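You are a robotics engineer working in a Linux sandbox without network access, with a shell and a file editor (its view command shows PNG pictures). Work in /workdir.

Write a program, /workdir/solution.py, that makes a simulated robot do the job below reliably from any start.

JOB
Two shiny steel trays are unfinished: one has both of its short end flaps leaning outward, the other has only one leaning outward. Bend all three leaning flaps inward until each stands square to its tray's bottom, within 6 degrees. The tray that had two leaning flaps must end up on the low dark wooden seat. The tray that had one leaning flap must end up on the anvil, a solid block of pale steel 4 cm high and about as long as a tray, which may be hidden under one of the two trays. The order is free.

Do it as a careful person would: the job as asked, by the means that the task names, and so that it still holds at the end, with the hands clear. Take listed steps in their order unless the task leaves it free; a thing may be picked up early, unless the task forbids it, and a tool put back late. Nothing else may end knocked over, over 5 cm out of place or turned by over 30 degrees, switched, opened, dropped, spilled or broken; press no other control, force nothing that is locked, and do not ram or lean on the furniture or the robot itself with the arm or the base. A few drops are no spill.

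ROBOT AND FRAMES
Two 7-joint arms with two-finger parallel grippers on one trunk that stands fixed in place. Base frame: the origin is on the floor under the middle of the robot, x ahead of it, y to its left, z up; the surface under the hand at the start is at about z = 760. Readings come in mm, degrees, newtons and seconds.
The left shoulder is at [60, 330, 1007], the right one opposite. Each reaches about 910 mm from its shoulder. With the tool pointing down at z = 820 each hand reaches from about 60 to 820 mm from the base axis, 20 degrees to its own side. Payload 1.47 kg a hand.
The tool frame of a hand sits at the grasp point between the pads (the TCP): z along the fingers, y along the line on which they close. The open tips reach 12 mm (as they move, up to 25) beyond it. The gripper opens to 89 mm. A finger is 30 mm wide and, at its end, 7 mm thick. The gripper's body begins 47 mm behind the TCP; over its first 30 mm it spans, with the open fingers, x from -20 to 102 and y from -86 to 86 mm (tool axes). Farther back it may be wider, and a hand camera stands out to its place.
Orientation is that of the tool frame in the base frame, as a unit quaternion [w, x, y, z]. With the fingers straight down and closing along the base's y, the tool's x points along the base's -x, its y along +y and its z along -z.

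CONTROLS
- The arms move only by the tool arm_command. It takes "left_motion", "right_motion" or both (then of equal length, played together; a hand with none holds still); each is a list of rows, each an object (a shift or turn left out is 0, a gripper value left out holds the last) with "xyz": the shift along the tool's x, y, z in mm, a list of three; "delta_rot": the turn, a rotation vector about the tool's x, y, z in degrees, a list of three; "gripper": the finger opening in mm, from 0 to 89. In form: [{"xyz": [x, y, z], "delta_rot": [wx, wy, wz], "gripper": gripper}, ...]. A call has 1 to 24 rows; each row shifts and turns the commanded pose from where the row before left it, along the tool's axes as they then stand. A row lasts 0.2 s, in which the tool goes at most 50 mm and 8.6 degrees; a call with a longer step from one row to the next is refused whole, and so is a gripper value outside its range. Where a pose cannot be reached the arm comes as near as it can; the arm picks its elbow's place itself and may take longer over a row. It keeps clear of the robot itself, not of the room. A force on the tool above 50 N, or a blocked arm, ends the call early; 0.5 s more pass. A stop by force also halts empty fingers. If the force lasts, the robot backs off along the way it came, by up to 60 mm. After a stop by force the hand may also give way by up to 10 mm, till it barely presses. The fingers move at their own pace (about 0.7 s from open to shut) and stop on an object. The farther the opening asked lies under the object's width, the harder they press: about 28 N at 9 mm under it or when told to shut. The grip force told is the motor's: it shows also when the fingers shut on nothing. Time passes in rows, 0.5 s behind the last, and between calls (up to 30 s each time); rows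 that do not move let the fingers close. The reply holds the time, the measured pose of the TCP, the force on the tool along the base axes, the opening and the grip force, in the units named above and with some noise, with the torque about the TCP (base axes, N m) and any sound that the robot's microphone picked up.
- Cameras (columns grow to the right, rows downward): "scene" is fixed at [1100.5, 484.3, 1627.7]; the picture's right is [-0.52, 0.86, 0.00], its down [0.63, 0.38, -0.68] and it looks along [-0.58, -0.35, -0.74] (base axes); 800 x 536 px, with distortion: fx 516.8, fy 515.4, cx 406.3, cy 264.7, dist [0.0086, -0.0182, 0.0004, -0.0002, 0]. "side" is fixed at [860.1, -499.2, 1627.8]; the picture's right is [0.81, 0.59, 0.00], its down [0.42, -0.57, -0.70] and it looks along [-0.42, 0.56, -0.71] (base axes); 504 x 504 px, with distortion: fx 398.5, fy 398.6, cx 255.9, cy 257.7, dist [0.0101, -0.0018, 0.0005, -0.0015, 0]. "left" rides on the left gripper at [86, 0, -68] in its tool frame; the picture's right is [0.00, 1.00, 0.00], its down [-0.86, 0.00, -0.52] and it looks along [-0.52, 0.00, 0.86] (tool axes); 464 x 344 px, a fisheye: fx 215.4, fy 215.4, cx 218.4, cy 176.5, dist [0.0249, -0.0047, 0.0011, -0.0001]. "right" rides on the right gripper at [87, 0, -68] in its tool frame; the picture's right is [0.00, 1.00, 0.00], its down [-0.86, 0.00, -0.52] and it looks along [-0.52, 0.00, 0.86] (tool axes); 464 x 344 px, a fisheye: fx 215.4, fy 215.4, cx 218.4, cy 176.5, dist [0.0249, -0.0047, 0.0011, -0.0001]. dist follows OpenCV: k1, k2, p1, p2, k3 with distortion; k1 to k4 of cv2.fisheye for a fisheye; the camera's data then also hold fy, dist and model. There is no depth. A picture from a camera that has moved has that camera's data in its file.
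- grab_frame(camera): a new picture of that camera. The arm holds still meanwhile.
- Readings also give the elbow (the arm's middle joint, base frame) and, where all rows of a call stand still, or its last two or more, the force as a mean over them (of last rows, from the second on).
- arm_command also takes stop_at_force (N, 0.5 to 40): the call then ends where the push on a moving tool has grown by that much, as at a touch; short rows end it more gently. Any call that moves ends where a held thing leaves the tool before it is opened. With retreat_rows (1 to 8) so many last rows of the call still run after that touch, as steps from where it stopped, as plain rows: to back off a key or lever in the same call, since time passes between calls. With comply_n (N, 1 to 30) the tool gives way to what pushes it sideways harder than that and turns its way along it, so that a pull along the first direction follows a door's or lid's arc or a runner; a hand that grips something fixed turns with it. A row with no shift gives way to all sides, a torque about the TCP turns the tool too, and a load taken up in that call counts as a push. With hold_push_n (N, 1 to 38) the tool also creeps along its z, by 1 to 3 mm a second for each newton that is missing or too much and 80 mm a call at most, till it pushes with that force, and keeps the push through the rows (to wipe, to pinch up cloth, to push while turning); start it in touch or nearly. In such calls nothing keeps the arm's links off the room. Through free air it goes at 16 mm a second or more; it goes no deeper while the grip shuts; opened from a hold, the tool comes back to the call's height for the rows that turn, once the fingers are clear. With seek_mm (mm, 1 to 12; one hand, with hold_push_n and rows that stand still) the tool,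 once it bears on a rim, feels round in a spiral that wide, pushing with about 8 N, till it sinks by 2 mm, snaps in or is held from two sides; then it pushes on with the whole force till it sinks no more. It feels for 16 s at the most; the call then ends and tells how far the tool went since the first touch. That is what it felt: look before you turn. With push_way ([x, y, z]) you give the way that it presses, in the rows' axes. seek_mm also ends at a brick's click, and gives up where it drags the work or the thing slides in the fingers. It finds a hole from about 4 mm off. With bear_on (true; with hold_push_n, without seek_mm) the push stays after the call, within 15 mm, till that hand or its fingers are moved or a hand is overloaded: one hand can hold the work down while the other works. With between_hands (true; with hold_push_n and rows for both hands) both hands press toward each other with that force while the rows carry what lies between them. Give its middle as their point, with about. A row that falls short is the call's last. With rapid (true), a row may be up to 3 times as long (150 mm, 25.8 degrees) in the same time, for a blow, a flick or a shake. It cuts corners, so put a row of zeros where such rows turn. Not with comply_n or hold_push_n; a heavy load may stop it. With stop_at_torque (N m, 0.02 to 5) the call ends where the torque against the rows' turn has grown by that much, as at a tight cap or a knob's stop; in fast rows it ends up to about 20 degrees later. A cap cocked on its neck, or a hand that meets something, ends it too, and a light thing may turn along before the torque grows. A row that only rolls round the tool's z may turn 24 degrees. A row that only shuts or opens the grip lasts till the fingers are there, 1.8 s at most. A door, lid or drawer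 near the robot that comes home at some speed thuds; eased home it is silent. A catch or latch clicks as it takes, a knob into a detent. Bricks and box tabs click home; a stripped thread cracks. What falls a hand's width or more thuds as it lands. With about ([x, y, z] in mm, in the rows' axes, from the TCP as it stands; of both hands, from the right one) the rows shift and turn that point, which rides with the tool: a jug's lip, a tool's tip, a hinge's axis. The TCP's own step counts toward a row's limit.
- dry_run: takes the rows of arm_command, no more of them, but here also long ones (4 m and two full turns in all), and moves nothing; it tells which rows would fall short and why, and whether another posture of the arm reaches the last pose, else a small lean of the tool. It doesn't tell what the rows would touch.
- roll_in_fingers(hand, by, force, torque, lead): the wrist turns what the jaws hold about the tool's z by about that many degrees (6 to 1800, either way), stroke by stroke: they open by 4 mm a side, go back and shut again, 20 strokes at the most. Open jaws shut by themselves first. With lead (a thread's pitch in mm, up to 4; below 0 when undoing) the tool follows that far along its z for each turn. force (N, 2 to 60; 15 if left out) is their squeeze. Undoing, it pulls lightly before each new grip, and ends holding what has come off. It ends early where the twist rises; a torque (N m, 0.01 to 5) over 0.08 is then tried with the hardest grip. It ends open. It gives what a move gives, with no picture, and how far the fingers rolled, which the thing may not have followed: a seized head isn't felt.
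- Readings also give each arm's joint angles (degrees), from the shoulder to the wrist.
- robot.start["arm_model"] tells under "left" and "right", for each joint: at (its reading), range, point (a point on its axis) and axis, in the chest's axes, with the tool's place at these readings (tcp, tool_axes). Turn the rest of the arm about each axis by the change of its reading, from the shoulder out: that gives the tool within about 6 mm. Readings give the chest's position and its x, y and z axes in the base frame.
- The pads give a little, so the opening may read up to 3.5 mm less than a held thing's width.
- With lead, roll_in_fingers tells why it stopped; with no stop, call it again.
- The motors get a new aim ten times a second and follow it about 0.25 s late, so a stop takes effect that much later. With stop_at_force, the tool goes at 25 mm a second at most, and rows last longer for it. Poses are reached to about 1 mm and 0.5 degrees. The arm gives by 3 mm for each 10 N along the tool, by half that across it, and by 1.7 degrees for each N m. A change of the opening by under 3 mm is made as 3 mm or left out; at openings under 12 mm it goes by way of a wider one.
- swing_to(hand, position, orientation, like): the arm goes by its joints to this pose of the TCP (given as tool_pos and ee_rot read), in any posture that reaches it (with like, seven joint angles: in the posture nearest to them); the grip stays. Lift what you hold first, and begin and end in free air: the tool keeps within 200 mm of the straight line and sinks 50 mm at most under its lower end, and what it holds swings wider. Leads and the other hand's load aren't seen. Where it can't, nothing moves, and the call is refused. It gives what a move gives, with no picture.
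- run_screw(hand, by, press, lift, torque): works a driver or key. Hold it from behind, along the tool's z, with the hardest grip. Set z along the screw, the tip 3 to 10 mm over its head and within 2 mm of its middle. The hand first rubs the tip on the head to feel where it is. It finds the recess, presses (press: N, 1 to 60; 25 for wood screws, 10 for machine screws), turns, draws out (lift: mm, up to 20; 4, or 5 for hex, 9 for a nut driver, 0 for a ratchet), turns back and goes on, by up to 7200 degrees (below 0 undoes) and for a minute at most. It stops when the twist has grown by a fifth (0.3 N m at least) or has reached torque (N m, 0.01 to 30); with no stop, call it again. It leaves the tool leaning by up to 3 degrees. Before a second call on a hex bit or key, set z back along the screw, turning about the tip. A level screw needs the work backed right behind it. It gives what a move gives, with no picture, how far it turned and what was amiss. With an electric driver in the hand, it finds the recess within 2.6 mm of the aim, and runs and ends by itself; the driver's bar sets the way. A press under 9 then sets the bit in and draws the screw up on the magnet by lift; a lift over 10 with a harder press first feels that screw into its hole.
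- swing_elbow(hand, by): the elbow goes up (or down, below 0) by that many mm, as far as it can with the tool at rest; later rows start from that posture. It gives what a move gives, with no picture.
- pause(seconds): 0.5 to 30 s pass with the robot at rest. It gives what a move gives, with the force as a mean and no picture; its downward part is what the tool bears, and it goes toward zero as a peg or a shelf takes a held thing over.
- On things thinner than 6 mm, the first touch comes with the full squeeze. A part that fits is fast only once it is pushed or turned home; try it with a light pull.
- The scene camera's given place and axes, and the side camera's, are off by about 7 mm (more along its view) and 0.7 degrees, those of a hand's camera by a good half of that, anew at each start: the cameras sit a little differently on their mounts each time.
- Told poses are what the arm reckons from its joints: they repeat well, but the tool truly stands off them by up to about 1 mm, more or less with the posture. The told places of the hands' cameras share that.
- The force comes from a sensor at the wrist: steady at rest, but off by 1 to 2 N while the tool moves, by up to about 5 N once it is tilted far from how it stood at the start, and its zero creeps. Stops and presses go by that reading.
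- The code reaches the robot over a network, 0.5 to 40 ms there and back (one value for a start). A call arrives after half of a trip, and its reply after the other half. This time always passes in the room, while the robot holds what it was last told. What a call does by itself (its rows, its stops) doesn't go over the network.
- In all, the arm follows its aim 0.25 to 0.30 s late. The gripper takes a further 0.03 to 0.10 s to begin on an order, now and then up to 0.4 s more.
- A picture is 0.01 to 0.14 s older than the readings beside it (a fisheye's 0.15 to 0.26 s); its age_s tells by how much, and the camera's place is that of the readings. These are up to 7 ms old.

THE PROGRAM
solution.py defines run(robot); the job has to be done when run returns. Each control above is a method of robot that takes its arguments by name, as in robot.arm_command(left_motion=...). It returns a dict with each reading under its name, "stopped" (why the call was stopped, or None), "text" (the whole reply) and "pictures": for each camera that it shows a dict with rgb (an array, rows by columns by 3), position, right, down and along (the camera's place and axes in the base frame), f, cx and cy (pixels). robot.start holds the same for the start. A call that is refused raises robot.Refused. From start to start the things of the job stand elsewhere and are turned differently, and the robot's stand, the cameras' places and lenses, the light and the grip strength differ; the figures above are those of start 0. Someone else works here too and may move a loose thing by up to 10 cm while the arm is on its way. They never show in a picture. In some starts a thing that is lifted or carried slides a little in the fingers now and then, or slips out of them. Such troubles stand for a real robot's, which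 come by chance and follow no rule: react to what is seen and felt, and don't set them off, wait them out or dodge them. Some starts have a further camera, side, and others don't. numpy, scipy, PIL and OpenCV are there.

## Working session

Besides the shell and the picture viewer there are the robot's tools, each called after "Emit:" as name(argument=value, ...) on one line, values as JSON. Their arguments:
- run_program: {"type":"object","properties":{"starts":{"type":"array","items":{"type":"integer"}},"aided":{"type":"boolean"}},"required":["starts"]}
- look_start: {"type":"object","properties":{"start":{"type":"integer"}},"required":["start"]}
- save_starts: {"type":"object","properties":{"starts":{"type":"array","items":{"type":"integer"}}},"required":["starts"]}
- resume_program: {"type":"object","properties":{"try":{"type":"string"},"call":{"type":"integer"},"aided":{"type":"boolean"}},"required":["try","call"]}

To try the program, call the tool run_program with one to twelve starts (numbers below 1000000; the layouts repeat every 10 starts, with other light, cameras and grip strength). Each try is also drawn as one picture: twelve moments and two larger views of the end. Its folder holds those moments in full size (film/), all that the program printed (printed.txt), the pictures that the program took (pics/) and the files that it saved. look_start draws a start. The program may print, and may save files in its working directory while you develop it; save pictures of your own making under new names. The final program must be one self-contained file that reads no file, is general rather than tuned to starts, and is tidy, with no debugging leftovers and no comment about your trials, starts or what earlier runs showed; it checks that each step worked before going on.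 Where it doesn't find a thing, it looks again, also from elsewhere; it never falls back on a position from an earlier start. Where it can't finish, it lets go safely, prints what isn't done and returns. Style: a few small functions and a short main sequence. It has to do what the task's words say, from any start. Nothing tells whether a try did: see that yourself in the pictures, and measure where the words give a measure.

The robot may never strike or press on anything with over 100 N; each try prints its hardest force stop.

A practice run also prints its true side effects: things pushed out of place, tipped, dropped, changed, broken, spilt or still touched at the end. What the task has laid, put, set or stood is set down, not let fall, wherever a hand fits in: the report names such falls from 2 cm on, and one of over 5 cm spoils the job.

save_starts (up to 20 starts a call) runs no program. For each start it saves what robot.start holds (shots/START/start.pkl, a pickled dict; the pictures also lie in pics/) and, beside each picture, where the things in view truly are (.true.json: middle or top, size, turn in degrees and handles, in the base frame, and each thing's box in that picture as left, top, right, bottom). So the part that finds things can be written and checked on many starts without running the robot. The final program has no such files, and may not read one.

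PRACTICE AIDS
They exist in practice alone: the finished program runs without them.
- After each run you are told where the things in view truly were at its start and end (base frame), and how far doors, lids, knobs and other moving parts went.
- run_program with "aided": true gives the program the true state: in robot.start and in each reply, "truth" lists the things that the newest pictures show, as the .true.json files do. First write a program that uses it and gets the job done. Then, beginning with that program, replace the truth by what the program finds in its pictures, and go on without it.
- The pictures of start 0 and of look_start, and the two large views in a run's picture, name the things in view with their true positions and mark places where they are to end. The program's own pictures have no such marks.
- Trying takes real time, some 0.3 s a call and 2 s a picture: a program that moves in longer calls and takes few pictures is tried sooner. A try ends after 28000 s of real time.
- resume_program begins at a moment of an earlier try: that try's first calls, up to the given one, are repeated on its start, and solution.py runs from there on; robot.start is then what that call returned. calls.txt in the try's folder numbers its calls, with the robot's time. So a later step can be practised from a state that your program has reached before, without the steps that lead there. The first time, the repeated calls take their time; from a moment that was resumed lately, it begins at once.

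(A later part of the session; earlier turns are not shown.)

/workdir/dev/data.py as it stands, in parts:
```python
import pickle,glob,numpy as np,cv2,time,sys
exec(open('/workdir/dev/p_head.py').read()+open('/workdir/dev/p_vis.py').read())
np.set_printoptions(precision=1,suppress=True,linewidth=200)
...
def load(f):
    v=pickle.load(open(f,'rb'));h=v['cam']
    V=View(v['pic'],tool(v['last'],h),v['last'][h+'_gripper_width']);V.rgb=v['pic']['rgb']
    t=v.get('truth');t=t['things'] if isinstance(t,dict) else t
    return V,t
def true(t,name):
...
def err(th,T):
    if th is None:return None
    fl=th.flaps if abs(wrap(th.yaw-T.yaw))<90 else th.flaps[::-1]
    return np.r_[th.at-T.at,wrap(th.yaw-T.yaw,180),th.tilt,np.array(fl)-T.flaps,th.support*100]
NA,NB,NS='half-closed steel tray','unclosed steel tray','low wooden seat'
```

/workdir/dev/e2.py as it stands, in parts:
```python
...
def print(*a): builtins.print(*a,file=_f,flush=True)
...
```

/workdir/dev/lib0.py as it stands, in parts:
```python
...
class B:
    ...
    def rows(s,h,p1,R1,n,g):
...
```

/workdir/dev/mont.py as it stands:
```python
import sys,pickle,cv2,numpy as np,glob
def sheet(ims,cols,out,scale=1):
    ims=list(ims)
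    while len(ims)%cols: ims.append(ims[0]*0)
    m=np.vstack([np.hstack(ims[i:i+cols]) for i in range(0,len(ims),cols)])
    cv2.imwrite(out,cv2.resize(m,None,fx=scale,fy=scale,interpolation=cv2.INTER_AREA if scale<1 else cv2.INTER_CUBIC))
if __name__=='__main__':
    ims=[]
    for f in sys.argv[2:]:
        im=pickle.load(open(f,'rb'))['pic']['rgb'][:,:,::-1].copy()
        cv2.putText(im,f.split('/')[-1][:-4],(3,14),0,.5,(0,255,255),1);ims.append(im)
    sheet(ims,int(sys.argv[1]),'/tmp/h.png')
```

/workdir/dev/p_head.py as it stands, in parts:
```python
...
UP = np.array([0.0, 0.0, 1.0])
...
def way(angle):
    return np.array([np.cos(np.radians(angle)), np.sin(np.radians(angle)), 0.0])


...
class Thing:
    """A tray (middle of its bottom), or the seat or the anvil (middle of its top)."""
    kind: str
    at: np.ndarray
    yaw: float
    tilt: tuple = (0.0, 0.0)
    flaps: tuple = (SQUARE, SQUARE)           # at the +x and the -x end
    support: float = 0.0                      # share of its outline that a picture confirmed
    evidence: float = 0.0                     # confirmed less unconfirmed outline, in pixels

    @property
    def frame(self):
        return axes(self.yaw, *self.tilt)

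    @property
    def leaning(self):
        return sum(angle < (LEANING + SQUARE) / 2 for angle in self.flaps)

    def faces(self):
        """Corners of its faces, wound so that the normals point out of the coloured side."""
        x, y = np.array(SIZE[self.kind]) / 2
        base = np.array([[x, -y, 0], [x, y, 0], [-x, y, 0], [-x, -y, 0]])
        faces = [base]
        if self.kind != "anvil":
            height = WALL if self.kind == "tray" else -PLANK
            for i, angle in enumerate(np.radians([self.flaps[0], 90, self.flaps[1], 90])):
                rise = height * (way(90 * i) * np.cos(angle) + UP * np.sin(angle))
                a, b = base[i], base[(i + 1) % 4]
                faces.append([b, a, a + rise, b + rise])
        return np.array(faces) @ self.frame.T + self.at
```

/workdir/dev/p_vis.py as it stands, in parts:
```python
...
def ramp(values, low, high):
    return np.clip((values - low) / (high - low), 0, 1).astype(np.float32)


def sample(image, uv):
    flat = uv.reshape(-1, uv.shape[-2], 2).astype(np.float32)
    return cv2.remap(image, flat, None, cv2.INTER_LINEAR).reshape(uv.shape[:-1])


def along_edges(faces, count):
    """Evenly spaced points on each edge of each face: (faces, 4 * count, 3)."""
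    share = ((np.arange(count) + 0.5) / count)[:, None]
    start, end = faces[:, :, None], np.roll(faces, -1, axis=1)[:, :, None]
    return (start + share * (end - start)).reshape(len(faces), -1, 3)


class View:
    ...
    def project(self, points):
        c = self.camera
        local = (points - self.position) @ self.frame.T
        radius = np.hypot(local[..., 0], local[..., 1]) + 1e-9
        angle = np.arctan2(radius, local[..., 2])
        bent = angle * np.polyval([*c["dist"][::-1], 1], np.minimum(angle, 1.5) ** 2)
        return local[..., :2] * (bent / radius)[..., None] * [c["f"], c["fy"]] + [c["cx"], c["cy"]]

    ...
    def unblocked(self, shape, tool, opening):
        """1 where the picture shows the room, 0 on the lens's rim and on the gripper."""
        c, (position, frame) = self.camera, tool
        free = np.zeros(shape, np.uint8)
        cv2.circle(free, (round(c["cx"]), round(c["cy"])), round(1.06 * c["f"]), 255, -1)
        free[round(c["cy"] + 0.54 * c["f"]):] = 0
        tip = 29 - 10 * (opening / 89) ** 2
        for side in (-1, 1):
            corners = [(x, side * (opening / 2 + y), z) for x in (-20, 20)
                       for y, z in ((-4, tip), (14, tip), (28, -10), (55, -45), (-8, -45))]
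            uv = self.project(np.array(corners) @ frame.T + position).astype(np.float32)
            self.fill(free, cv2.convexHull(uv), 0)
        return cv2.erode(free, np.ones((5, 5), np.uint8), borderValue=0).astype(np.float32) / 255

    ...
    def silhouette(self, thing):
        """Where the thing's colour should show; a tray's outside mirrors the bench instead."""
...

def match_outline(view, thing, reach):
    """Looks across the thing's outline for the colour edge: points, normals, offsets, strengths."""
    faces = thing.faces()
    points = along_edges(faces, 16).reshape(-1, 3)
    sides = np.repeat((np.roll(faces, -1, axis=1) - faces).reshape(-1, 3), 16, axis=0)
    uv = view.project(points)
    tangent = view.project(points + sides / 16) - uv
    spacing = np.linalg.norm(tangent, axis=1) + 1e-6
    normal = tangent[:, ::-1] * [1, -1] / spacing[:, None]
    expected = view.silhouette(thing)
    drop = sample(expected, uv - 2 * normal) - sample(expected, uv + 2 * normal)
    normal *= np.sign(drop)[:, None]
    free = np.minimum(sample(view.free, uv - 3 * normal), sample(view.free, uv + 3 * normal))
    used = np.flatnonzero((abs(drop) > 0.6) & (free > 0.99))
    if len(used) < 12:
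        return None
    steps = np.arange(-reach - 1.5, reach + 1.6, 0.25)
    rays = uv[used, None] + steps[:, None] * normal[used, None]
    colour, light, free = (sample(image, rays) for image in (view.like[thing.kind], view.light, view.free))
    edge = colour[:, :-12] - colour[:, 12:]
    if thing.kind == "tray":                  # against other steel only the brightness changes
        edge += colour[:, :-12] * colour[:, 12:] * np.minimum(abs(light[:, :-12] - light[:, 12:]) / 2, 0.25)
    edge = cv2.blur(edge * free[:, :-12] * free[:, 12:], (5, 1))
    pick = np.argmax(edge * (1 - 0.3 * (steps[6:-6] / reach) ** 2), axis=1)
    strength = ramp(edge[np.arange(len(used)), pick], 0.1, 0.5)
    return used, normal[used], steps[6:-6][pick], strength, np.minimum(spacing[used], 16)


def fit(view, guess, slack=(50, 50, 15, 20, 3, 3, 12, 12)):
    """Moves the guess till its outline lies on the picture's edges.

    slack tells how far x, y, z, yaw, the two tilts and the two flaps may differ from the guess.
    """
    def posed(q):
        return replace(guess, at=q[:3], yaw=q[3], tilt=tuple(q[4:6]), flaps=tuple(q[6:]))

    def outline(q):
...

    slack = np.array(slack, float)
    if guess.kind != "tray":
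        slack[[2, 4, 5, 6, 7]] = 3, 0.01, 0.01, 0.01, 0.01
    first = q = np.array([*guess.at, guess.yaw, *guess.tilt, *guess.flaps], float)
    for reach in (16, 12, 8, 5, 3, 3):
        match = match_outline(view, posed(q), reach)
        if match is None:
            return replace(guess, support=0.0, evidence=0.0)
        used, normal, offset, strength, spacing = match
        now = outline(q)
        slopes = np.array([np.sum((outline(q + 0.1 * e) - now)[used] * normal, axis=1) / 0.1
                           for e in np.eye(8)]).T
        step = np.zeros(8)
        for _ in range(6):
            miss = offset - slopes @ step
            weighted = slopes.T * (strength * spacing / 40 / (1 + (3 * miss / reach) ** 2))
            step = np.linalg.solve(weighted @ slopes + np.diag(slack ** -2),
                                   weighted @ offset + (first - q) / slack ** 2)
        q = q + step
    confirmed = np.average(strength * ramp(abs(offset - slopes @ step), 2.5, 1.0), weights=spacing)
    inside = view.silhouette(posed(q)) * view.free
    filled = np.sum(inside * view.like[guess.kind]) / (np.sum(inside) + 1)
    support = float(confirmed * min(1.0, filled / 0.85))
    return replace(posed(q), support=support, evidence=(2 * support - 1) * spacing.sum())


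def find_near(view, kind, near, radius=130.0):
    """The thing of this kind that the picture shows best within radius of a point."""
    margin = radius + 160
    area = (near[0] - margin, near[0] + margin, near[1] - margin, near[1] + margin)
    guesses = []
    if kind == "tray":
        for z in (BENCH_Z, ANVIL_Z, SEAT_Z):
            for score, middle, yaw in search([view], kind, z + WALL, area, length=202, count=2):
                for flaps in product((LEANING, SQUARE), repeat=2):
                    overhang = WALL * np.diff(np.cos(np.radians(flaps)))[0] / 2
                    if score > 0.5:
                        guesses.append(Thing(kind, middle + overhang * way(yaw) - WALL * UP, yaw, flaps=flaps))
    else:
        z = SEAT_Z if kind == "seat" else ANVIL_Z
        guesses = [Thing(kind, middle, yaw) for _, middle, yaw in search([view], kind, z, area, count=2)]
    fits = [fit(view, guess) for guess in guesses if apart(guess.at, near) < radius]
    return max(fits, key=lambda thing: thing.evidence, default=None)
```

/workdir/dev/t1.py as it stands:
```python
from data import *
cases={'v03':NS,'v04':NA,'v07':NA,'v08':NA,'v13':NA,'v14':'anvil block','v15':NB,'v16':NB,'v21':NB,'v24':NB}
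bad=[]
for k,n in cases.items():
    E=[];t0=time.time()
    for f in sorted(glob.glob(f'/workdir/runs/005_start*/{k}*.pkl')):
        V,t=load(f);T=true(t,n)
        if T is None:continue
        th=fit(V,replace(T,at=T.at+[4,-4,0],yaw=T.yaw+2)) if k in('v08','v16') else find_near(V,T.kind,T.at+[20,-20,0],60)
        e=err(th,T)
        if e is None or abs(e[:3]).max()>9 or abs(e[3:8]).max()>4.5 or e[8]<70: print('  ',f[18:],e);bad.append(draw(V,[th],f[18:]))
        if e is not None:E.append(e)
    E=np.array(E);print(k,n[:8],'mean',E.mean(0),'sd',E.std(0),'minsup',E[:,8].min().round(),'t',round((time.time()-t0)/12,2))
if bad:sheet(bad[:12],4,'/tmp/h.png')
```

View /tmp/h.png

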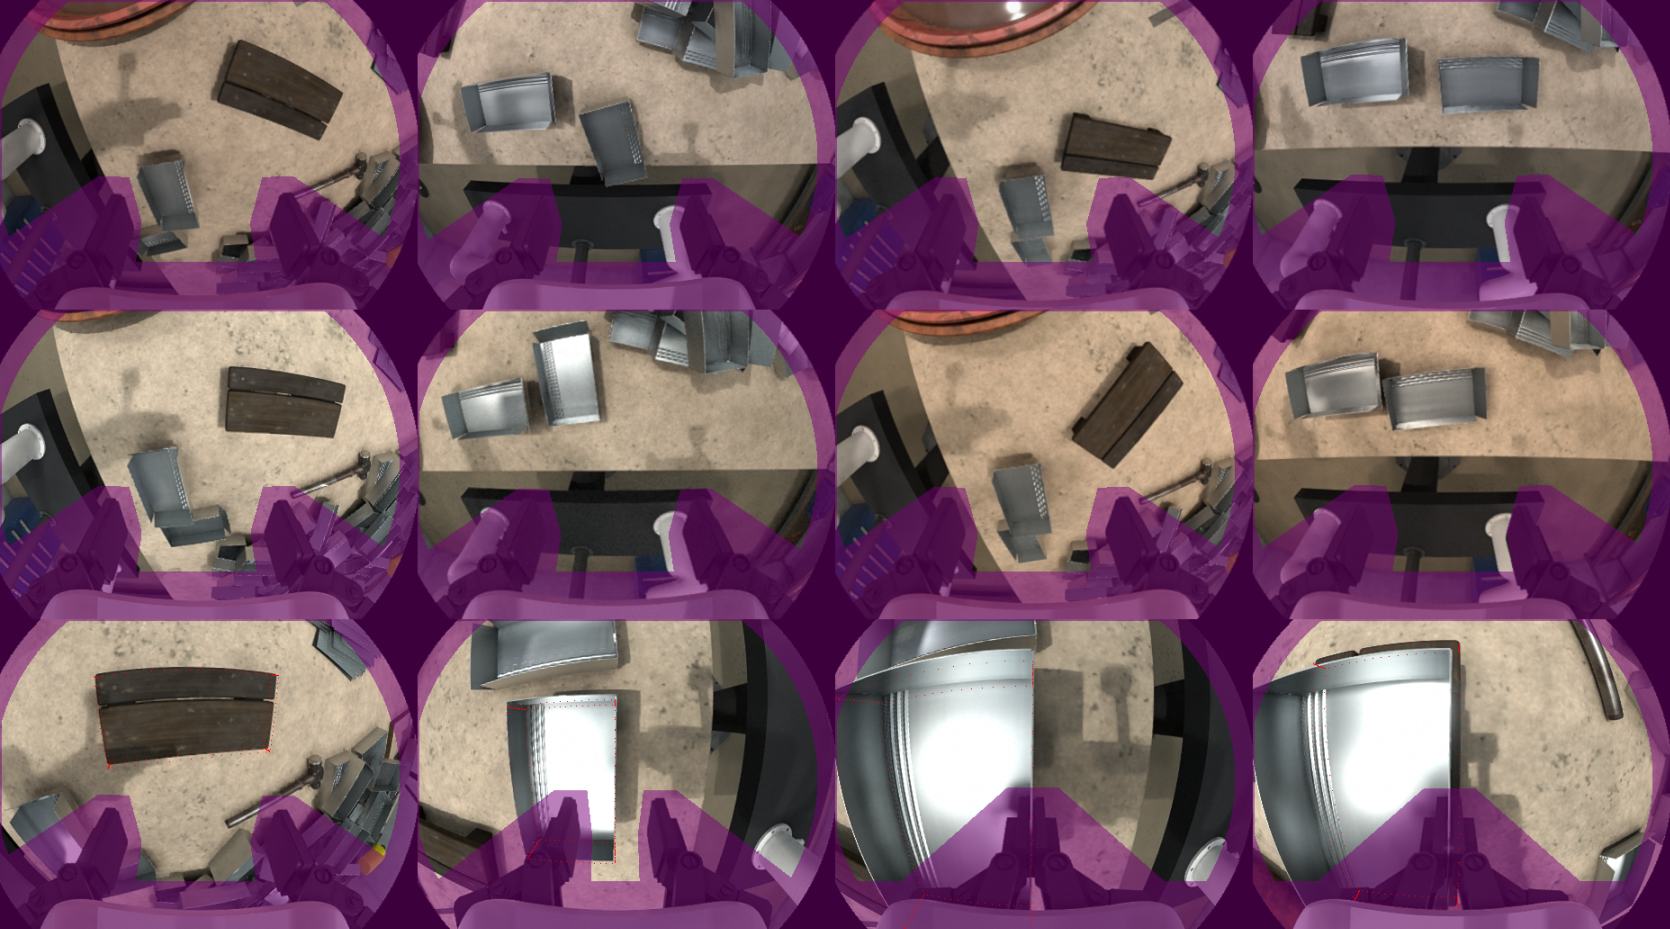

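```bash
cd /workdir; python - <<'E'
s=open('dev/p_vis.py').read()
s=s.replace("""    support = float(confirmed * min(1.0, filled / 0.85))
    return replace(posed(q), support=support, evidence=(2 * support - 1) * spacing.sum())""","""    return replace(posed(q), support=float(confirmed * min(1.0, filled / 0.85)))""")
s=s.replace("return replace(guess, support=0.0, evidence=0.0)","return replace(guess, support=0.0)")
s=s.replace("key=lambda thing: thing.evidence","key=lambda thing: thing.support")
s=s.replace("        q = q + step\n","        step[6:] = np.clip(q[6:] + step[6:], 40, 97) - q[6:]\n        q = q + step\n")
s=s.replace("((-4, tip), (14, tip), (28, -10), (55, -45), (-8, -45))","((-3, tip), (13, tip), (24, -10), (40, -45), (-6, -45))")
open('dev/p_vis.py','w').write(s)
s=open('dev/p_head.py').read()
s=s.replace("    evidence: float = 0.0                     # confirmed less unconfirmed outline, in pixels\n","")
open('dev/p_head.py','w').write(s)
E
cd dev; sed -i 's/abs(e\[:3\]).max()>9/abs(e[:3]).max()>12/' t1.py; python t1.py
cat > t3.py <<'E'
from data import *
# margin between the right flap hypothesis and the best wrong one
for k,n in {'v04':NA,'v07':NA,'v13':NA,'v15':NB,'v21':NB,'v24':NB}.items():
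    out=[]
    for f in sorted(glob.glob(f'/workdir/runs/005_start*/{k}*.pkl')):
        V,t=load(f);T=true(t,n);good=bad=0
        for dz in(-40,0,18,40):
          for fl in product((62,90),repeat=2):
            for dx in(-11,0,11):
                th=fit(V,replace(T,at=T.at+dx*way(T.yaw)+dz*UP,flaps=fl));e=err(th,T)
                if abs(e[6:8]).max()<12 and abs(e[2])<18:good=max(good,th.support)
                else:bad=max(bad,th.support)
        out.append(f'{good*100:.0f}/{bad*100:.0f}')
    print(k,' '.join(out))
E
python t3.py
```

```text
v03 low wood mean [ 1.3  0.2 -3.5 -0.  -0.  -0.  -0.  -0.  97.9] sd [3.2 3.3 2.8 0.4 0.  0.  0.  0.  0.3] minsup 98.0 t 0.07
   start5/v04_look.pkl [-2.5 18.9  1.   0.4  0.6 -0.7 24.1 25.4 90. ]
v04 half-clo mean [ 2.2  0.5  1.  -0.1 -0.5 -1.5  2.9  4.5 92.6] sd [3.4 5.8 3.4 0.4 0.5 0.6 6.5 6.4 2.3] minsup 88.0 t 0.3
v07 half-clo mean [ 2.4 -1.4  0.8 -0.3 -0.1 -1.2  0.7  0.6 98.7] sd [3.7 2.1 3.1 0.4 0.2 0.6 0.6 0.4 2. ] minsup 93.0 t 0.3
v08 half-clo mean [-0.1 -0.6  1.2 -0.7 -0.3 -0.4 -0.9  2.  96.9] sd [2.4 3.8 3.2 0.5 0.5 0.8 1.4 0.8 4.5] minsup 83.0 t 0.02
v13 half-clo mean [ 1.4  0.8  3.1  0.  -0.1 -0.6 -0.1  0.1 99.7] sd [2.9 4.1 3.3 0.5 0.6 0.7 0.4 0.7 0.2] minsup 99.0 t 0.26
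v14 anvil bl mean [ 0.8  3.1 -4.3 -0.1 -0.  -0.   0.   0.  93.1] sd [5.  3.5 2.8 0.3 0.  0.  0.  0.  3. ] minsup 85.0 t 0.06
v15 unclosed mean [ 2.   0.1 -0.9  0.1 -0.2 -0.6  0.1  1.3 96.5] sd [3.3 5.3 3.8 0.6 0.6 1.1 1.2 0.8 1.8] minsup 92.0 t 0.24
   start7/v16_hover.pkl [-10.6  -0.    1.5   0.4   0.8  -2.8  11.3  -0.3  99.5]
v16 unclosed mean [-3.2  1.3 -1.2  0.2 -0.  -0.2  0.3  0.3 98.6] sd [4.6 3.6 4.3 0.5 0.6 1.2 4.  1.1 1.9] minsup 95.0 t 0.02
v21 unclosed mean [ 0.8  2.7 -1.  -0.5 -0.3 -1.1 -0.5  1.9 97.1] sd [5.2 3.7 4.1 0.3 0.4 1.  1.  1.  2.3] minsup 92.0 t 0.28
v24 unclosed mean [ 2.5 -1.3  0.7 -0.3 -0.2 -1.5  1.2  0.3 99.8] sd [4.  2.4 3.6 0.4 0.2 0.8 0.8 0.7 0.1] minsup 100.0 t 0.31
v04 95/91 96/90 96/92 93/89 92/91 95/91 92/90 96/91 90/90 96/90 88/87 91/87
v07 100/84 100/84 100/85 100/84 100/84 100/84 97/85 100/84 93/82 100/84 97/83 98/85
v13 100/75 100/75 100/77 100/76 100/83 100/77 100/85 100/90 100/85 100/78 100/77 99/80
v15 95/89 98/96 92/87 96/94 96/96 98/95 97/91 99/96 98/95 97/94 97/94 98/93
v21 98/96 98/95 99/95 96/93 92/89 94/89 99/95 98/95 98/94 99/95 97/95 99/96
v24 100/84 100/84 100/84 100/84 100/84 100/84 100/84 100/84 100/84 100/84 100/84 100/84
```

```bash
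cd /workdir; python - <<'E'
s=open('dev/p_vis.py').read()
a=s.index('def match_outline');b=s.index('def fit(')
s=s[:a]+'''def match_outline(view, thing, reach):
    """Looks across the thing's edges for them in the picture.

    Gives the indices of the edge points in view, and for each its normal, the offset to the edge
    found, how clear that is, and the length of edge it stands for (all in pixels).
    """
    faces = thing.faces()
    points = along_edges(faces, 16).reshape(-1, 3)
    sides = np.repeat((np.roll(faces, -1, axis=1) - faces).reshape(-1, 3), 16, axis=0)
    uv = view.project(points)
    tangent = view.project(points + sides / 16) - uv
    spacing = np.linalg.norm(tangent, axis=1) + 1e-6
    normal = tangent[:, ::-1] * [1, -1] / spacing[:, None]
    expected = view.silhouette(thing)
    before, behind = sample(expected, uv - 2 * normal), sample(expected, uv + 2 * normal)
    normal[before < behind] *= -1
    crease = np.isin(np.arange(len(uv)) // 16, (0, 2)) & (before * behind > 0.95) & (thing.kind == "tray")
    free = np.minimum(sample(view.free, uv - 3 * normal), sample(view.free, uv + 3 * normal))
    used = np.flatnonzero(((abs(before - behind) > 0.6) | crease) & (free > 0.99))
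    if len(used) < 12:
        return None
    steps = np.arange(-reach - 1.5, reach + 1.6, 0.25)
    rays = uv[used, None] + steps[:, None] * normal[used, None]
    colour, light, free = (sample(image, rays) for image in (view.like[thing.kind], view.light, view.free))
    edge = colour[:, :-12] - colour[:, 12:]
    if thing.kind == "tray":                  # from steel to steel only the brightness changes
        shade = colour[:, :-12] * colour[:, 12:] * np.tanh(5 * abs(light[:, :-12] - light[:, 12:]))
        edge = np.where(crease[used, None], 0.6 * shade, edge + 0.3 * shade)
    edge = cv2.blur(edge * free[:, :-12] * free[:, 12:], (5, 1))
    pick = np.argmax(edge * (1 - 0.3 * (steps[6:-6] / reach) ** 2), axis=1)
    strength = ramp(edge[np.arange(len(used)), pick], 0.1, 0.5)
    return used, normal[used], steps[6:-6][pick], strength, np.minimum(spacing[used], 16)


'''+s[b:]
open('dev/p_vis.py','w').write(s)
E
cd dev; python t1.py; python t3.py
```

```text
v03 low wood mean [ 1.3  0.2 -3.5 -0.  -0.  -0.  -0.  -0.  97.9] sd [3.2 3.3 2.8 0.4 0.  0.  0.  0.  0.3] minsup 98.0 t 0.06
v04 half-clo mean [ 2.2 -0.9  0.7 -0.2 -0.5 -1.5  1.1  2.1 94.2] sd [3.4 2.  3.5 0.4 0.3 0.6 1.3 1.  1.8] minsup 91.0 t 0.28
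v07 half-clo mean [ 2.4 -1.7  0.1 -0.3 -0.2 -1.2  0.9 -0.2 96.3] sd [3.7 1.9 3.1 0.4 0.4 0.6 0.9 0.6 1.1] minsup 94.0 t 0.29
   start2/v08_hover.pkl [-1.9 -6.8  4.1 -1.7 -1.   1.   2.6 -6.8 95.7]
   start4/v08_hover.pkl [-1.4 -8.4  2.4 -1.2 -1.3 -0.1  5.2 -6.  94.7]
   start6/v08_hover.pkl [ -1.2 -10.9   2.8  -1.    0.1  -1.2   6.3  -2.9  94.7]
v08 half-clo mean [ 0.1 -2.3  0.8 -0.7 -0.3 -0.1  1.  -0.8 94.4] sd [2.2 4.8 2.8 0.5 0.5 0.7 2.7 3.  4.8] minsup 80.0 t 0.02
   start1/v13_placed.pkl [ 2.4 -6.   5.3 -0.2 -0.  -5.2  5.  -0.8 93. ]
v13 half-clo mean [ 1.4  0.9  3.7  0.  -0.1 -1.4  0.1  0.4 95. ] sd [3.1 4.8 3.4 0.5 0.8 1.7 1.9 1.9 1.7] minsup 92.0 t 0.22
v14 anvil bl mean [ 0.8  3.1 -4.3 -0.1 -0.  -0.   0.   0.  93.1] sd [5.  3.5 2.8 0.3 0.  0.  0.  0.  3. ] minsup 85.0 t 0.05
   start11/v15_look.pkl [ 6.2 -1.9  1.1 -0.8 -0.7 -1.7  5.1 -1.  96.4]
   start12/v15_look.pkl [-1.9 -8.2 -5.1  0.3 -0.8 -0.4  4.5 -0.5 95.2]
v15 unclosed mean [ 1.6 -0.3 -1.4  0.1 -0.2 -0.6  2.3 -1.  96.4] sd [3.3 5.  3.8 0.6 0.7 1.1 1.9 0.8 1.4] minsup 93.0 t 0.2
   start7/v16_hover.pkl [-10.6   0.    1.    0.4   1.3  -2.8   8.9  -0.7  97.6]
v16 unclosed mean [-3.1  1.4 -1.4  0.2 -0.  -0.2  0.4 -0.1 96.8] sd [4.7 3.8 4.2 0.5 0.7 1.2 3.3 0.9 1.7] minsup 94.0 t 0.02
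   start11/v21_placed.pkl [ 6.5  4.6  1.  -0.6 -1.  -1.5  4.5 -2.  94. ]
v21 unclosed mean [ 0.6  1.8 -2.  -0.5 -0.4 -1.   2.6 -1.4 96. ] sd [5.2 3.3 4.1 0.3 0.6 1.1 1.1 0.5 1.9] minsup 92.0 t 0.26
v24 unclosed mean [ 2.4 -2.  -0.1 -0.3 -0.4 -1.4  0.9 -0.2 97.2] sd [4.  2.5 3.7 0.4 0.4 0.8 1.3 1.1 0.7] minsup 96.0 t 0.28
v04 96/90 97/90 96/90 94/89 93/88 96/90 94/91 96/91 92/89 96/90 91/87 92/88
v07 97/84 97/84 97/85 97/84 96/84 96/84 96/85 96/84 94/81 97/85 95/84 96/85
v13 95/81 93/80 93/82 93/81 94/82 94/82 97/84 97/83 96/84 97/84 96/78 97/82
v15 96/88 98/91 93/87 97/90 95/90 98/91 97/90 98/90 95/88 96/90 97/90 97/89
v21 98/91 97/89 99/91 94/89 93/86 95/85 97/89 98/90 95/89 96/88 96/90 98/89
v24 97/84 98/85 98/84 98/85 96/83 96/83 98/85 96/83 98/85 97/84 97/84 97/85
```

```bash
cd /workdir; python - <<'E'
s=open('dev/p_vis.py').read()
a=s.index('def match_outline');b=s.index('def find_near(')
s=s[:a]+'''def match_outline(view, thing, reach):
    """Looks across the thing's outline for the colour edge in the picture.

    Gives the indices of the outline's points, and for each its normal, the offset to the edge
    found, how clear that is, and the length of outline it stands for (all in pixels).
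    """
    faces = thing.faces()
    points = along_edges(faces, 16).reshape(-1, 3)
    sides = np.repeat((np.roll(faces, -1, axis=1) - faces).reshape(-1, 3), 16, axis=0)
    uv = view.project(points)
    tangent = view.project(points + sides / 16) - uv
    spacing = np.linalg.norm(tangent, axis=1) + 1e-6
    normal = tangent[:, ::-1] * [1, -1] / spacing[:, None]
    expected = view.silhouette(thing)
    drop = sample(expected, uv - 2 * normal) - sample(expected, uv + 2 * normal)
    normal[drop < 0] *= -1
    free = np.minimum(sample(view.free, uv - 3 * normal), sample(view.free, uv + 3 * normal))
    used = np.flatnonzero((abs(drop) > 0.6) & (free > 0.99))
    if len(used) < 12:
        return None
    steps = np.arange(-reach - 1.5, reach + 1.6, 0.25)
    rays = uv[used, None] + steps[:, None] * normal[used, None]
    colour, light, free = (sample(image, rays) for image in (view.like[thing.kind], view.light, view.free))
    edge = colour[:, :-12] - colour[:, 12:]
    if thing.kind == "tray":                  # from steel to steel only the brightness changes
        edge += 0.25 * colour[:, :-12] * colour[:, 12:] * np.tanh(3 * abs(light[:, :-12] - light[:, 12:]))
    edge = cv2.blur(edge * free[:, :-12] * free[:, 12:], (5, 1))
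    pick = np.argmax(edge * (1 - 0.3 * (steps[6:-6] / reach) ** 2), axis=1)
    strength = ramp(edge[np.arange(len(used)), pick], 0.1, 0.5)
    return used, normal[used], steps[6:-6][pick], strength, np.minimum(spacing[used], 16)


def fit(view, guess, slack=(50, 50, 15, 20, 3, 3, 12, 12)):
    """Moves the guess till its outline lies on the picture's edges.

    slack tells how far x, y, z, yaw, the two tilts and the two flaps may differ from the guess.
    """
    def posed(q):
        return replace(guess, at=q[:3], yaw=q[3], tilt=tuple(q[4:6]), flaps=tuple(q[6:]))

    def outline(q):
        return view.project(along_edges(posed(q).faces(), 16).reshape(-1, 3))

    slack = np.array(slack, float)
    if guess.kind != "tray":
        slack[[2, 4, 5, 6, 7]] = 3, 0.01, 0.01, 0.01, 0.01
    first = q = np.array([*guess.at, guess.yaw, *guess.tilt, *guess.flaps], float)
    for reach in (16, 12, 8, 5, 3, 3):
        match = match_outline(view, posed(q), reach)
        if match is None:
            return replace(guess, support=0.0)
        used, normal, offset, strength, spacing = match
        now = outline(q)
        slopes = np.array([np.sum((outline(q + 0.1 * e) - now)[used] * normal, axis=1) / 0.1
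                           for e in np.eye(8)]).T
        step = np.zeros(8)
        for _ in range(6):
            miss = offset - slopes @ step
            weighted = slopes.T * (strength * spacing / 40 / (1 + (3 * miss / reach) ** 2))
            step = np.linalg.solve(weighted @ slopes + np.diag(slack ** -2),
                                   weighted @ offset + (first - q) / slack ** 2)
        step[6:] = np.clip(q[6:] + step[6:], 40, 97) - q[6:]
        q = q + step
    confirmed = np.average(strength * ramp(abs(offset - slopes @ step), 2.5, 1.0), weights=spacing)
    inside = view.silhouette(posed(q)) * view.free
    filled = np.sum(inside * view.like[guess.kind]) / (np.sum(inside) + 1)
    return replace(posed(q), support=float(confirmed * min(1.0, filled / 0.85)))


def crease_contrast(view, tray):
    """How clearly the brightness changes where the tray's bottom should meet its flaps (0 to 1)."""
    spots = [[(end * 90 + step, y, 0) for step in range(-5, 6)] for end in (1, -1) for y in range(-40, 41, 8)]
    uv = view.project(np.array(spots) @ tray.frame.T + tray.at)
    light = sample(view.light, uv).reshape(2, -1, 11)
    seen = sample(view.free * view.silhouette(tray), uv).min(axis=1).reshape(2, -1, 1)
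    bend = np.sum(seen * abs(np.diff(light, 2, axis=2)), axis=(1, 2)) / (seen.sum(axis=(1, 2)) + 1)
    return np.tanh(bend / 0.15).mean()


def merit(view, thing):
    """Ranks rival fits: beside the outline, a tray's creases and the gaps at its corners count."""
    if thing.kind != "tray":
        return thing.support
    inside = cv2.erode(view.silhouette(thing), np.ones((3, 3))) * view.free
    covered_gaps = np.sum(inside * (1 - view.like["tray"])) / (np.sum(inside) + 1)
    return thing.support + K1 * crease_contrast(view, thing) - K2 * covered_gaps
K1,K2=0.1,10


'''+s[b:]
s=s.replace("key=lambda thing: thing.support","key=lambda thing: merit(view, thing)")
open('dev/p_vis.py','w').write(s)
E
cd dev; cat > t3.py <<'E'
import data
from data import *
for k,n in {'v04':NA,'v07':NA,'v13':NA,'v15':NB,'v21':NB,'v24':NB}.items():
    out=[]
    for f in sorted(glob.glob(f'/workdir/runs/005_start*/{k}*.pkl')):
        V,t=load(f);T=true(t,n);good=bad=(-9,)
        for dz in(-40,0,18):
          for fl in product((62,90),repeat=2):
            for dx in(-11,0,11):
                th=fit(V,replace(T,at=T.at+dx*way(T.yaw)+dz*UP,flaps=fl));e=err(th,T)
                m=merit(V,th);c=crease_contrast(V,th);r=(m,th.support,c,(th.support+K1*c-m)/K2)
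                if abs(e[6:8]).max()<12 and abs(e[2])<18:good=max(good,r)
                else:bad=max(bad,r)
        out.append((np.array(good)-bad)*[100,100,100,-1000])
    o=np.array(out);print(k);print(o.T.round().astype(int))
E
python t3.py
```

```text
v04
[[ 6  6  5  2  3  6  3  4  1  9  3  4]
 [ 8  7  7  7  7  7  4  6  3  7  4  7]
 [ 0  0  1  0 -1  0  0  1  0  0  0  1]
 [-2 -1 -2 -5 -4 -1 -1 -2 -2  2 -1 -3]]
v07
[[100  99  89 102  75  98  36  89  47 103  57  44]
 [ 16  17  17  16  17  17  14  17  11  17  13  15]
 [ 23  17  14  23   2  18  41   8  24  17  20  37]
 [ 82  81  71  83  57  79  18  71  33  85  42  26]]
v13
[[53 52 47 52 52 51 49 26 44 55 50 50]
 [25 25 25 25 25 25 16 10 17 24 25 17]
 [69  8 60 20 54 57 34 86 24 85 16  8]
 [21 27 16 25 21 20 30  8 25 22 24 32]]
v15
[[ 9  6  6  1  1  6  4  5  4  4  3 13]
 [ 9  9  8  7  6  8  7  9  8  7  7 10]
 [ 1  2  3  4 13  6  7  5  2  1  4  2]
 [ 0 -2 -2 -6 -6 -3 -4 -5 -4 -4 -4  2]]
v21
[[ 7  6  6  2  0  6  8  9  6  9  3  9]
 [ 8  8  8  6  4 10  9  8  8  9  7 10]
 [ 8  3  4  6  3  4  4  6  3  1  6  2]
 [-2 -2 -3 -5 -4 -4 -2  0 -3  0 -4 -1]]
v24
[[103 110 109 111 105 102 103 104  94 105 108 108]
 [ 16  16  17  16  17  16  17  17  17  17  17  16]
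 [ 20   2  15  15   5  16  29  23  23  25  13  10]
 [ 85  94  91  94  87  84  84  85  75  86  89  91]]
```

```bash
cd /workdir/dev; cat > t4.py <<'E'
from data import *
ims=[]
for f,n in(('start5/v04_look',NA),('start12/v15_look',NB),('start2/v21_placed',NB)):
    V,t=load(f'/workdir/runs/005_{f}.pkl');T=true(t,n);good=bad=(-9,None)
    for dz in(-40,0,18):
      for fl in product((62,90),repeat=2):
        for dx in(-11,0,11):
            th=fit(V,replace(T,at=T.at+dx*way(T.yaw)+dz*UP,flaps=fl));e=err(th,T);m=merit(V,th)
            if abs(e[6:8]).max()<12 and abs(e[2])<18:
                if m>good[0]:good=(m,th)
            elif m>bad[0]:bad=(m,th)
    print(err(good[1],T),err(bad[1],T))
    ims.append(V.rgb[40:180,100:340,::-1])
    for _,th in(good,bad):
        im=np.dstack([V.like['tray'],V.like['tray'],V.silhouette(th)]);ims.append((im[40:180,100:340]*255).astype(np.uint8))
sheet(ims,3,'/tmp/h.png',2.2)
E
python t4.py
```

```text
[-2.4  1.2  1.4  0.1  0.   0.6  1.7 -0.2 89.8] [-2.4  1.2  1.3  0.2 -0.   0.6 28.9 -0.4 87. ]
[ 0.6 -8.3 -5.7  0.2  0.9  0.5 -0.6  2.1 95.9] [ 3.2 -8.3 -5.5  0.2  0.5  0.5 35.   5.4 90.1]
[-3.  -3.3  0.6 -0.4  0.1 -0.9 -0.7 -0.1 94.4] [-3.  -1.3  0.9 -0.2 -0.5 -1.  35.   2.6 84.8]
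```

View /tmp/h.png

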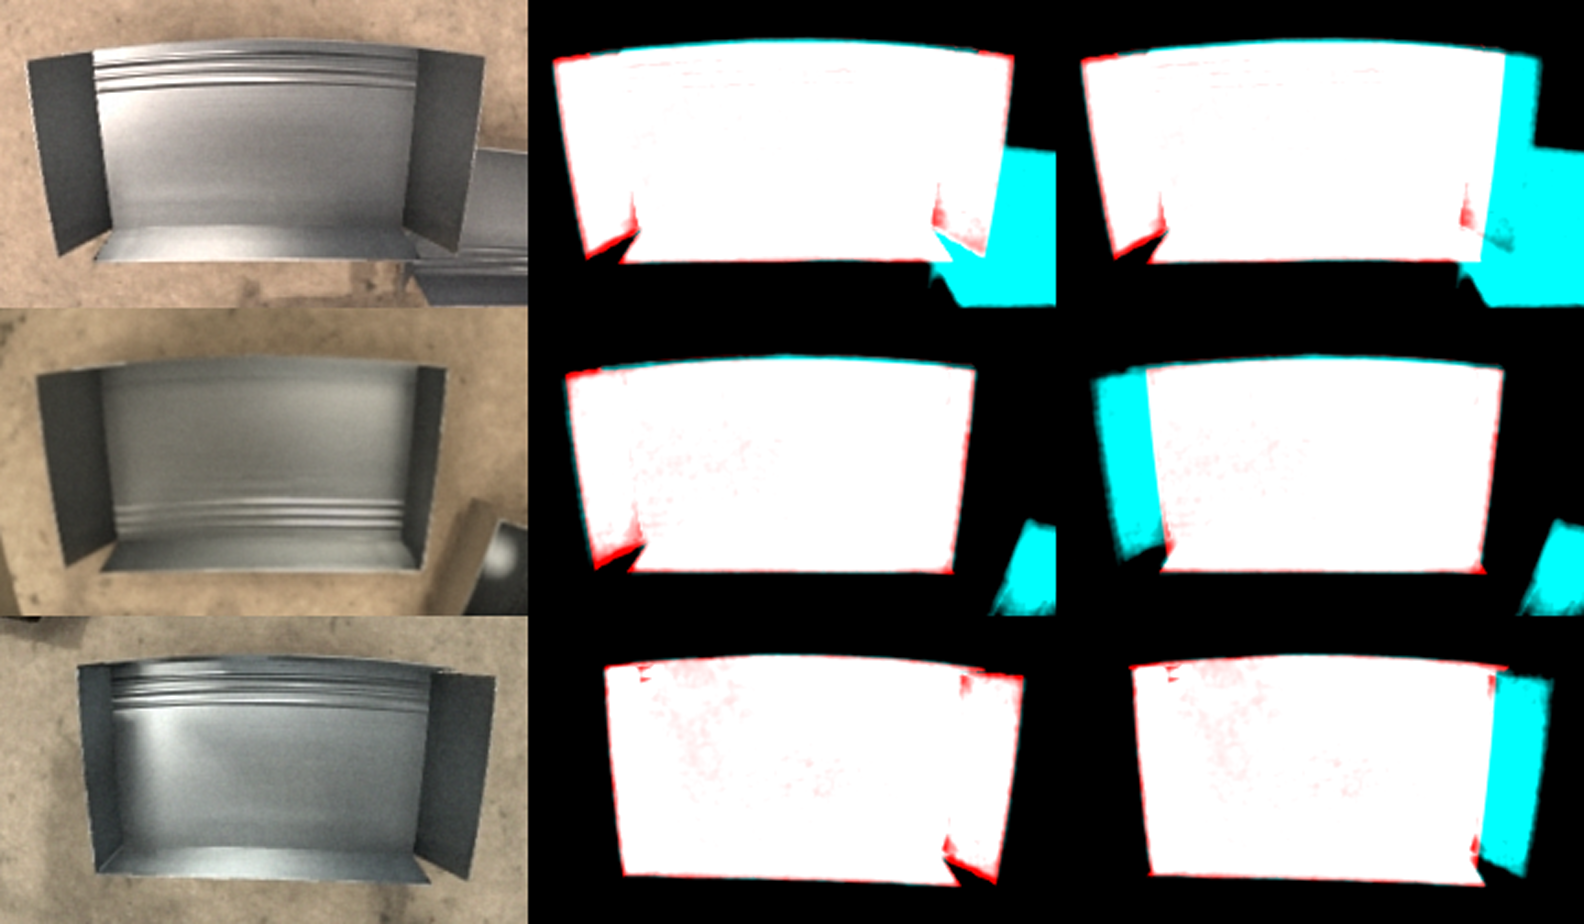

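```bash
cd /workdir; python - <<'E'
s=open('dev/p_head.py').read()
s=s.replace("""                a, b = base[i], base[(i + 1) % 4]
""","""                inset = way(90 * i + 90) * (1.5 if i % 2 == 0 else 0)
                a, b = base[i] + inset, base[(i + 1) % 4] - inset
""")
open('dev/p_head.py','w').write(s)
E
cd dev; cat > t3.py <<'E'
import data
from data import *
R=[]
for k,n in {'v04':NA,'v07':NA,'v13':NA,'v15':NB,'v21':NB,'v24':NB}.items():
    for f in sorted(glob.glob(f'/workdir/runs/005_start*/{k}*.pkl')):
        V,t=load(f);T=true(t,n);rows=[]
        for dz in(-40,0,18):
          for fl in product((62,90),repeat=2):
            for dx in(-22,-11,0,11,22):
                th=fit(V,replace(T,at=T.at+dx*way(T.yaw)+dz*UP,flaps=fl));e=err(th,T)
                ins=cv2.erode(V.silhouette(th),np.ones((3,3)))*V.free;cov=np.sum(ins*V.like['tray'])+1
                rows.append((abs(e[6:8]).max()<12 and abs(e[2])<18,th.support,crease_contrast(V,th),np.sum(ins*(V.like['tray']<.4))/cov,np.log(cov)))
        R.append((k,np.array(rows,float)))
pickle.dump(R,open('/tmp/R.pkl','wb'))
for w in([1,0,0,0],[1,0,0,.5],[1,0,-5,.5],[1,0,-10,.5],[1,0,-20,.5],[1,0,-10,.7],[1,.1,-10,.5],[1,.2,-10,.5]):
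    m={}
    for k,r in R:
        s=r[:,1:]@w;m.setdefault(k,[]).append(s[r[:,0]>0].max()-s[r[:,0]==0].max())
    print(w,{k:(round(100*min(v)),round(100*np.median(v))) for k,v in m.items()})
E
python t3.py
```

```text
[1, 0, 0, 0] {'v04': (1, 8), 'v07': (10, 16), 'v13': (15, 22), 'v15': (1, 4), 'v21': (3, 4), 'v24': (15, 16)}
[1, 0, 0, 0.5] {'v04': (3, 12), 'v07': (9, 16), 'v13': (14, 22), 'v15': (2, 4), 'v21': (3, 4), 'v24': (15, 16)}
[1, 0, -5, 0.5] {'v04': (4, 13), 'v07': (17, 30), 'v13': (28, 37), 'v15': (3, 6), 'v21': (6, 6), 'v24': (31, 60)}
[1, 0, -10, 0.5] {'v04': (6, 14), 'v07': (24, 44), 'v13': (40, 47), 'v15': (4, 8), 'v21': (7, 8), 'v24': (45, 103)}
[1, 0, -20, 0.5] {'v04': (6, 16), 'v07': (38, 72), 'v13': (54, 68), 'v15': (7, 12), 'v21': (9, 12), 'v24': (73, 190)}
[1, 0, -10, 0.7] {'v04': (6, 16), 'v07': (24, 44), 'v13': (40, 48), 'v15': (4, 8), 'v21': (7, 8), 'v24': (46, 104)}
[1, 0.1, -10, 0.5] {'v04': (6, 14), 'v07': (27, 48), 'v13': (43, 53), 'v15': (6, 12), 'v21': (9, 12), 'v24': (49, 106)}
[1, 0.2, -10, 0.5] {'v04': (6, 14), 'v07': (30, 52), 'v13': (47, 57), 'v15': (8, 15), 'v21': (12, 15), 'v24': (52, 108)}
```

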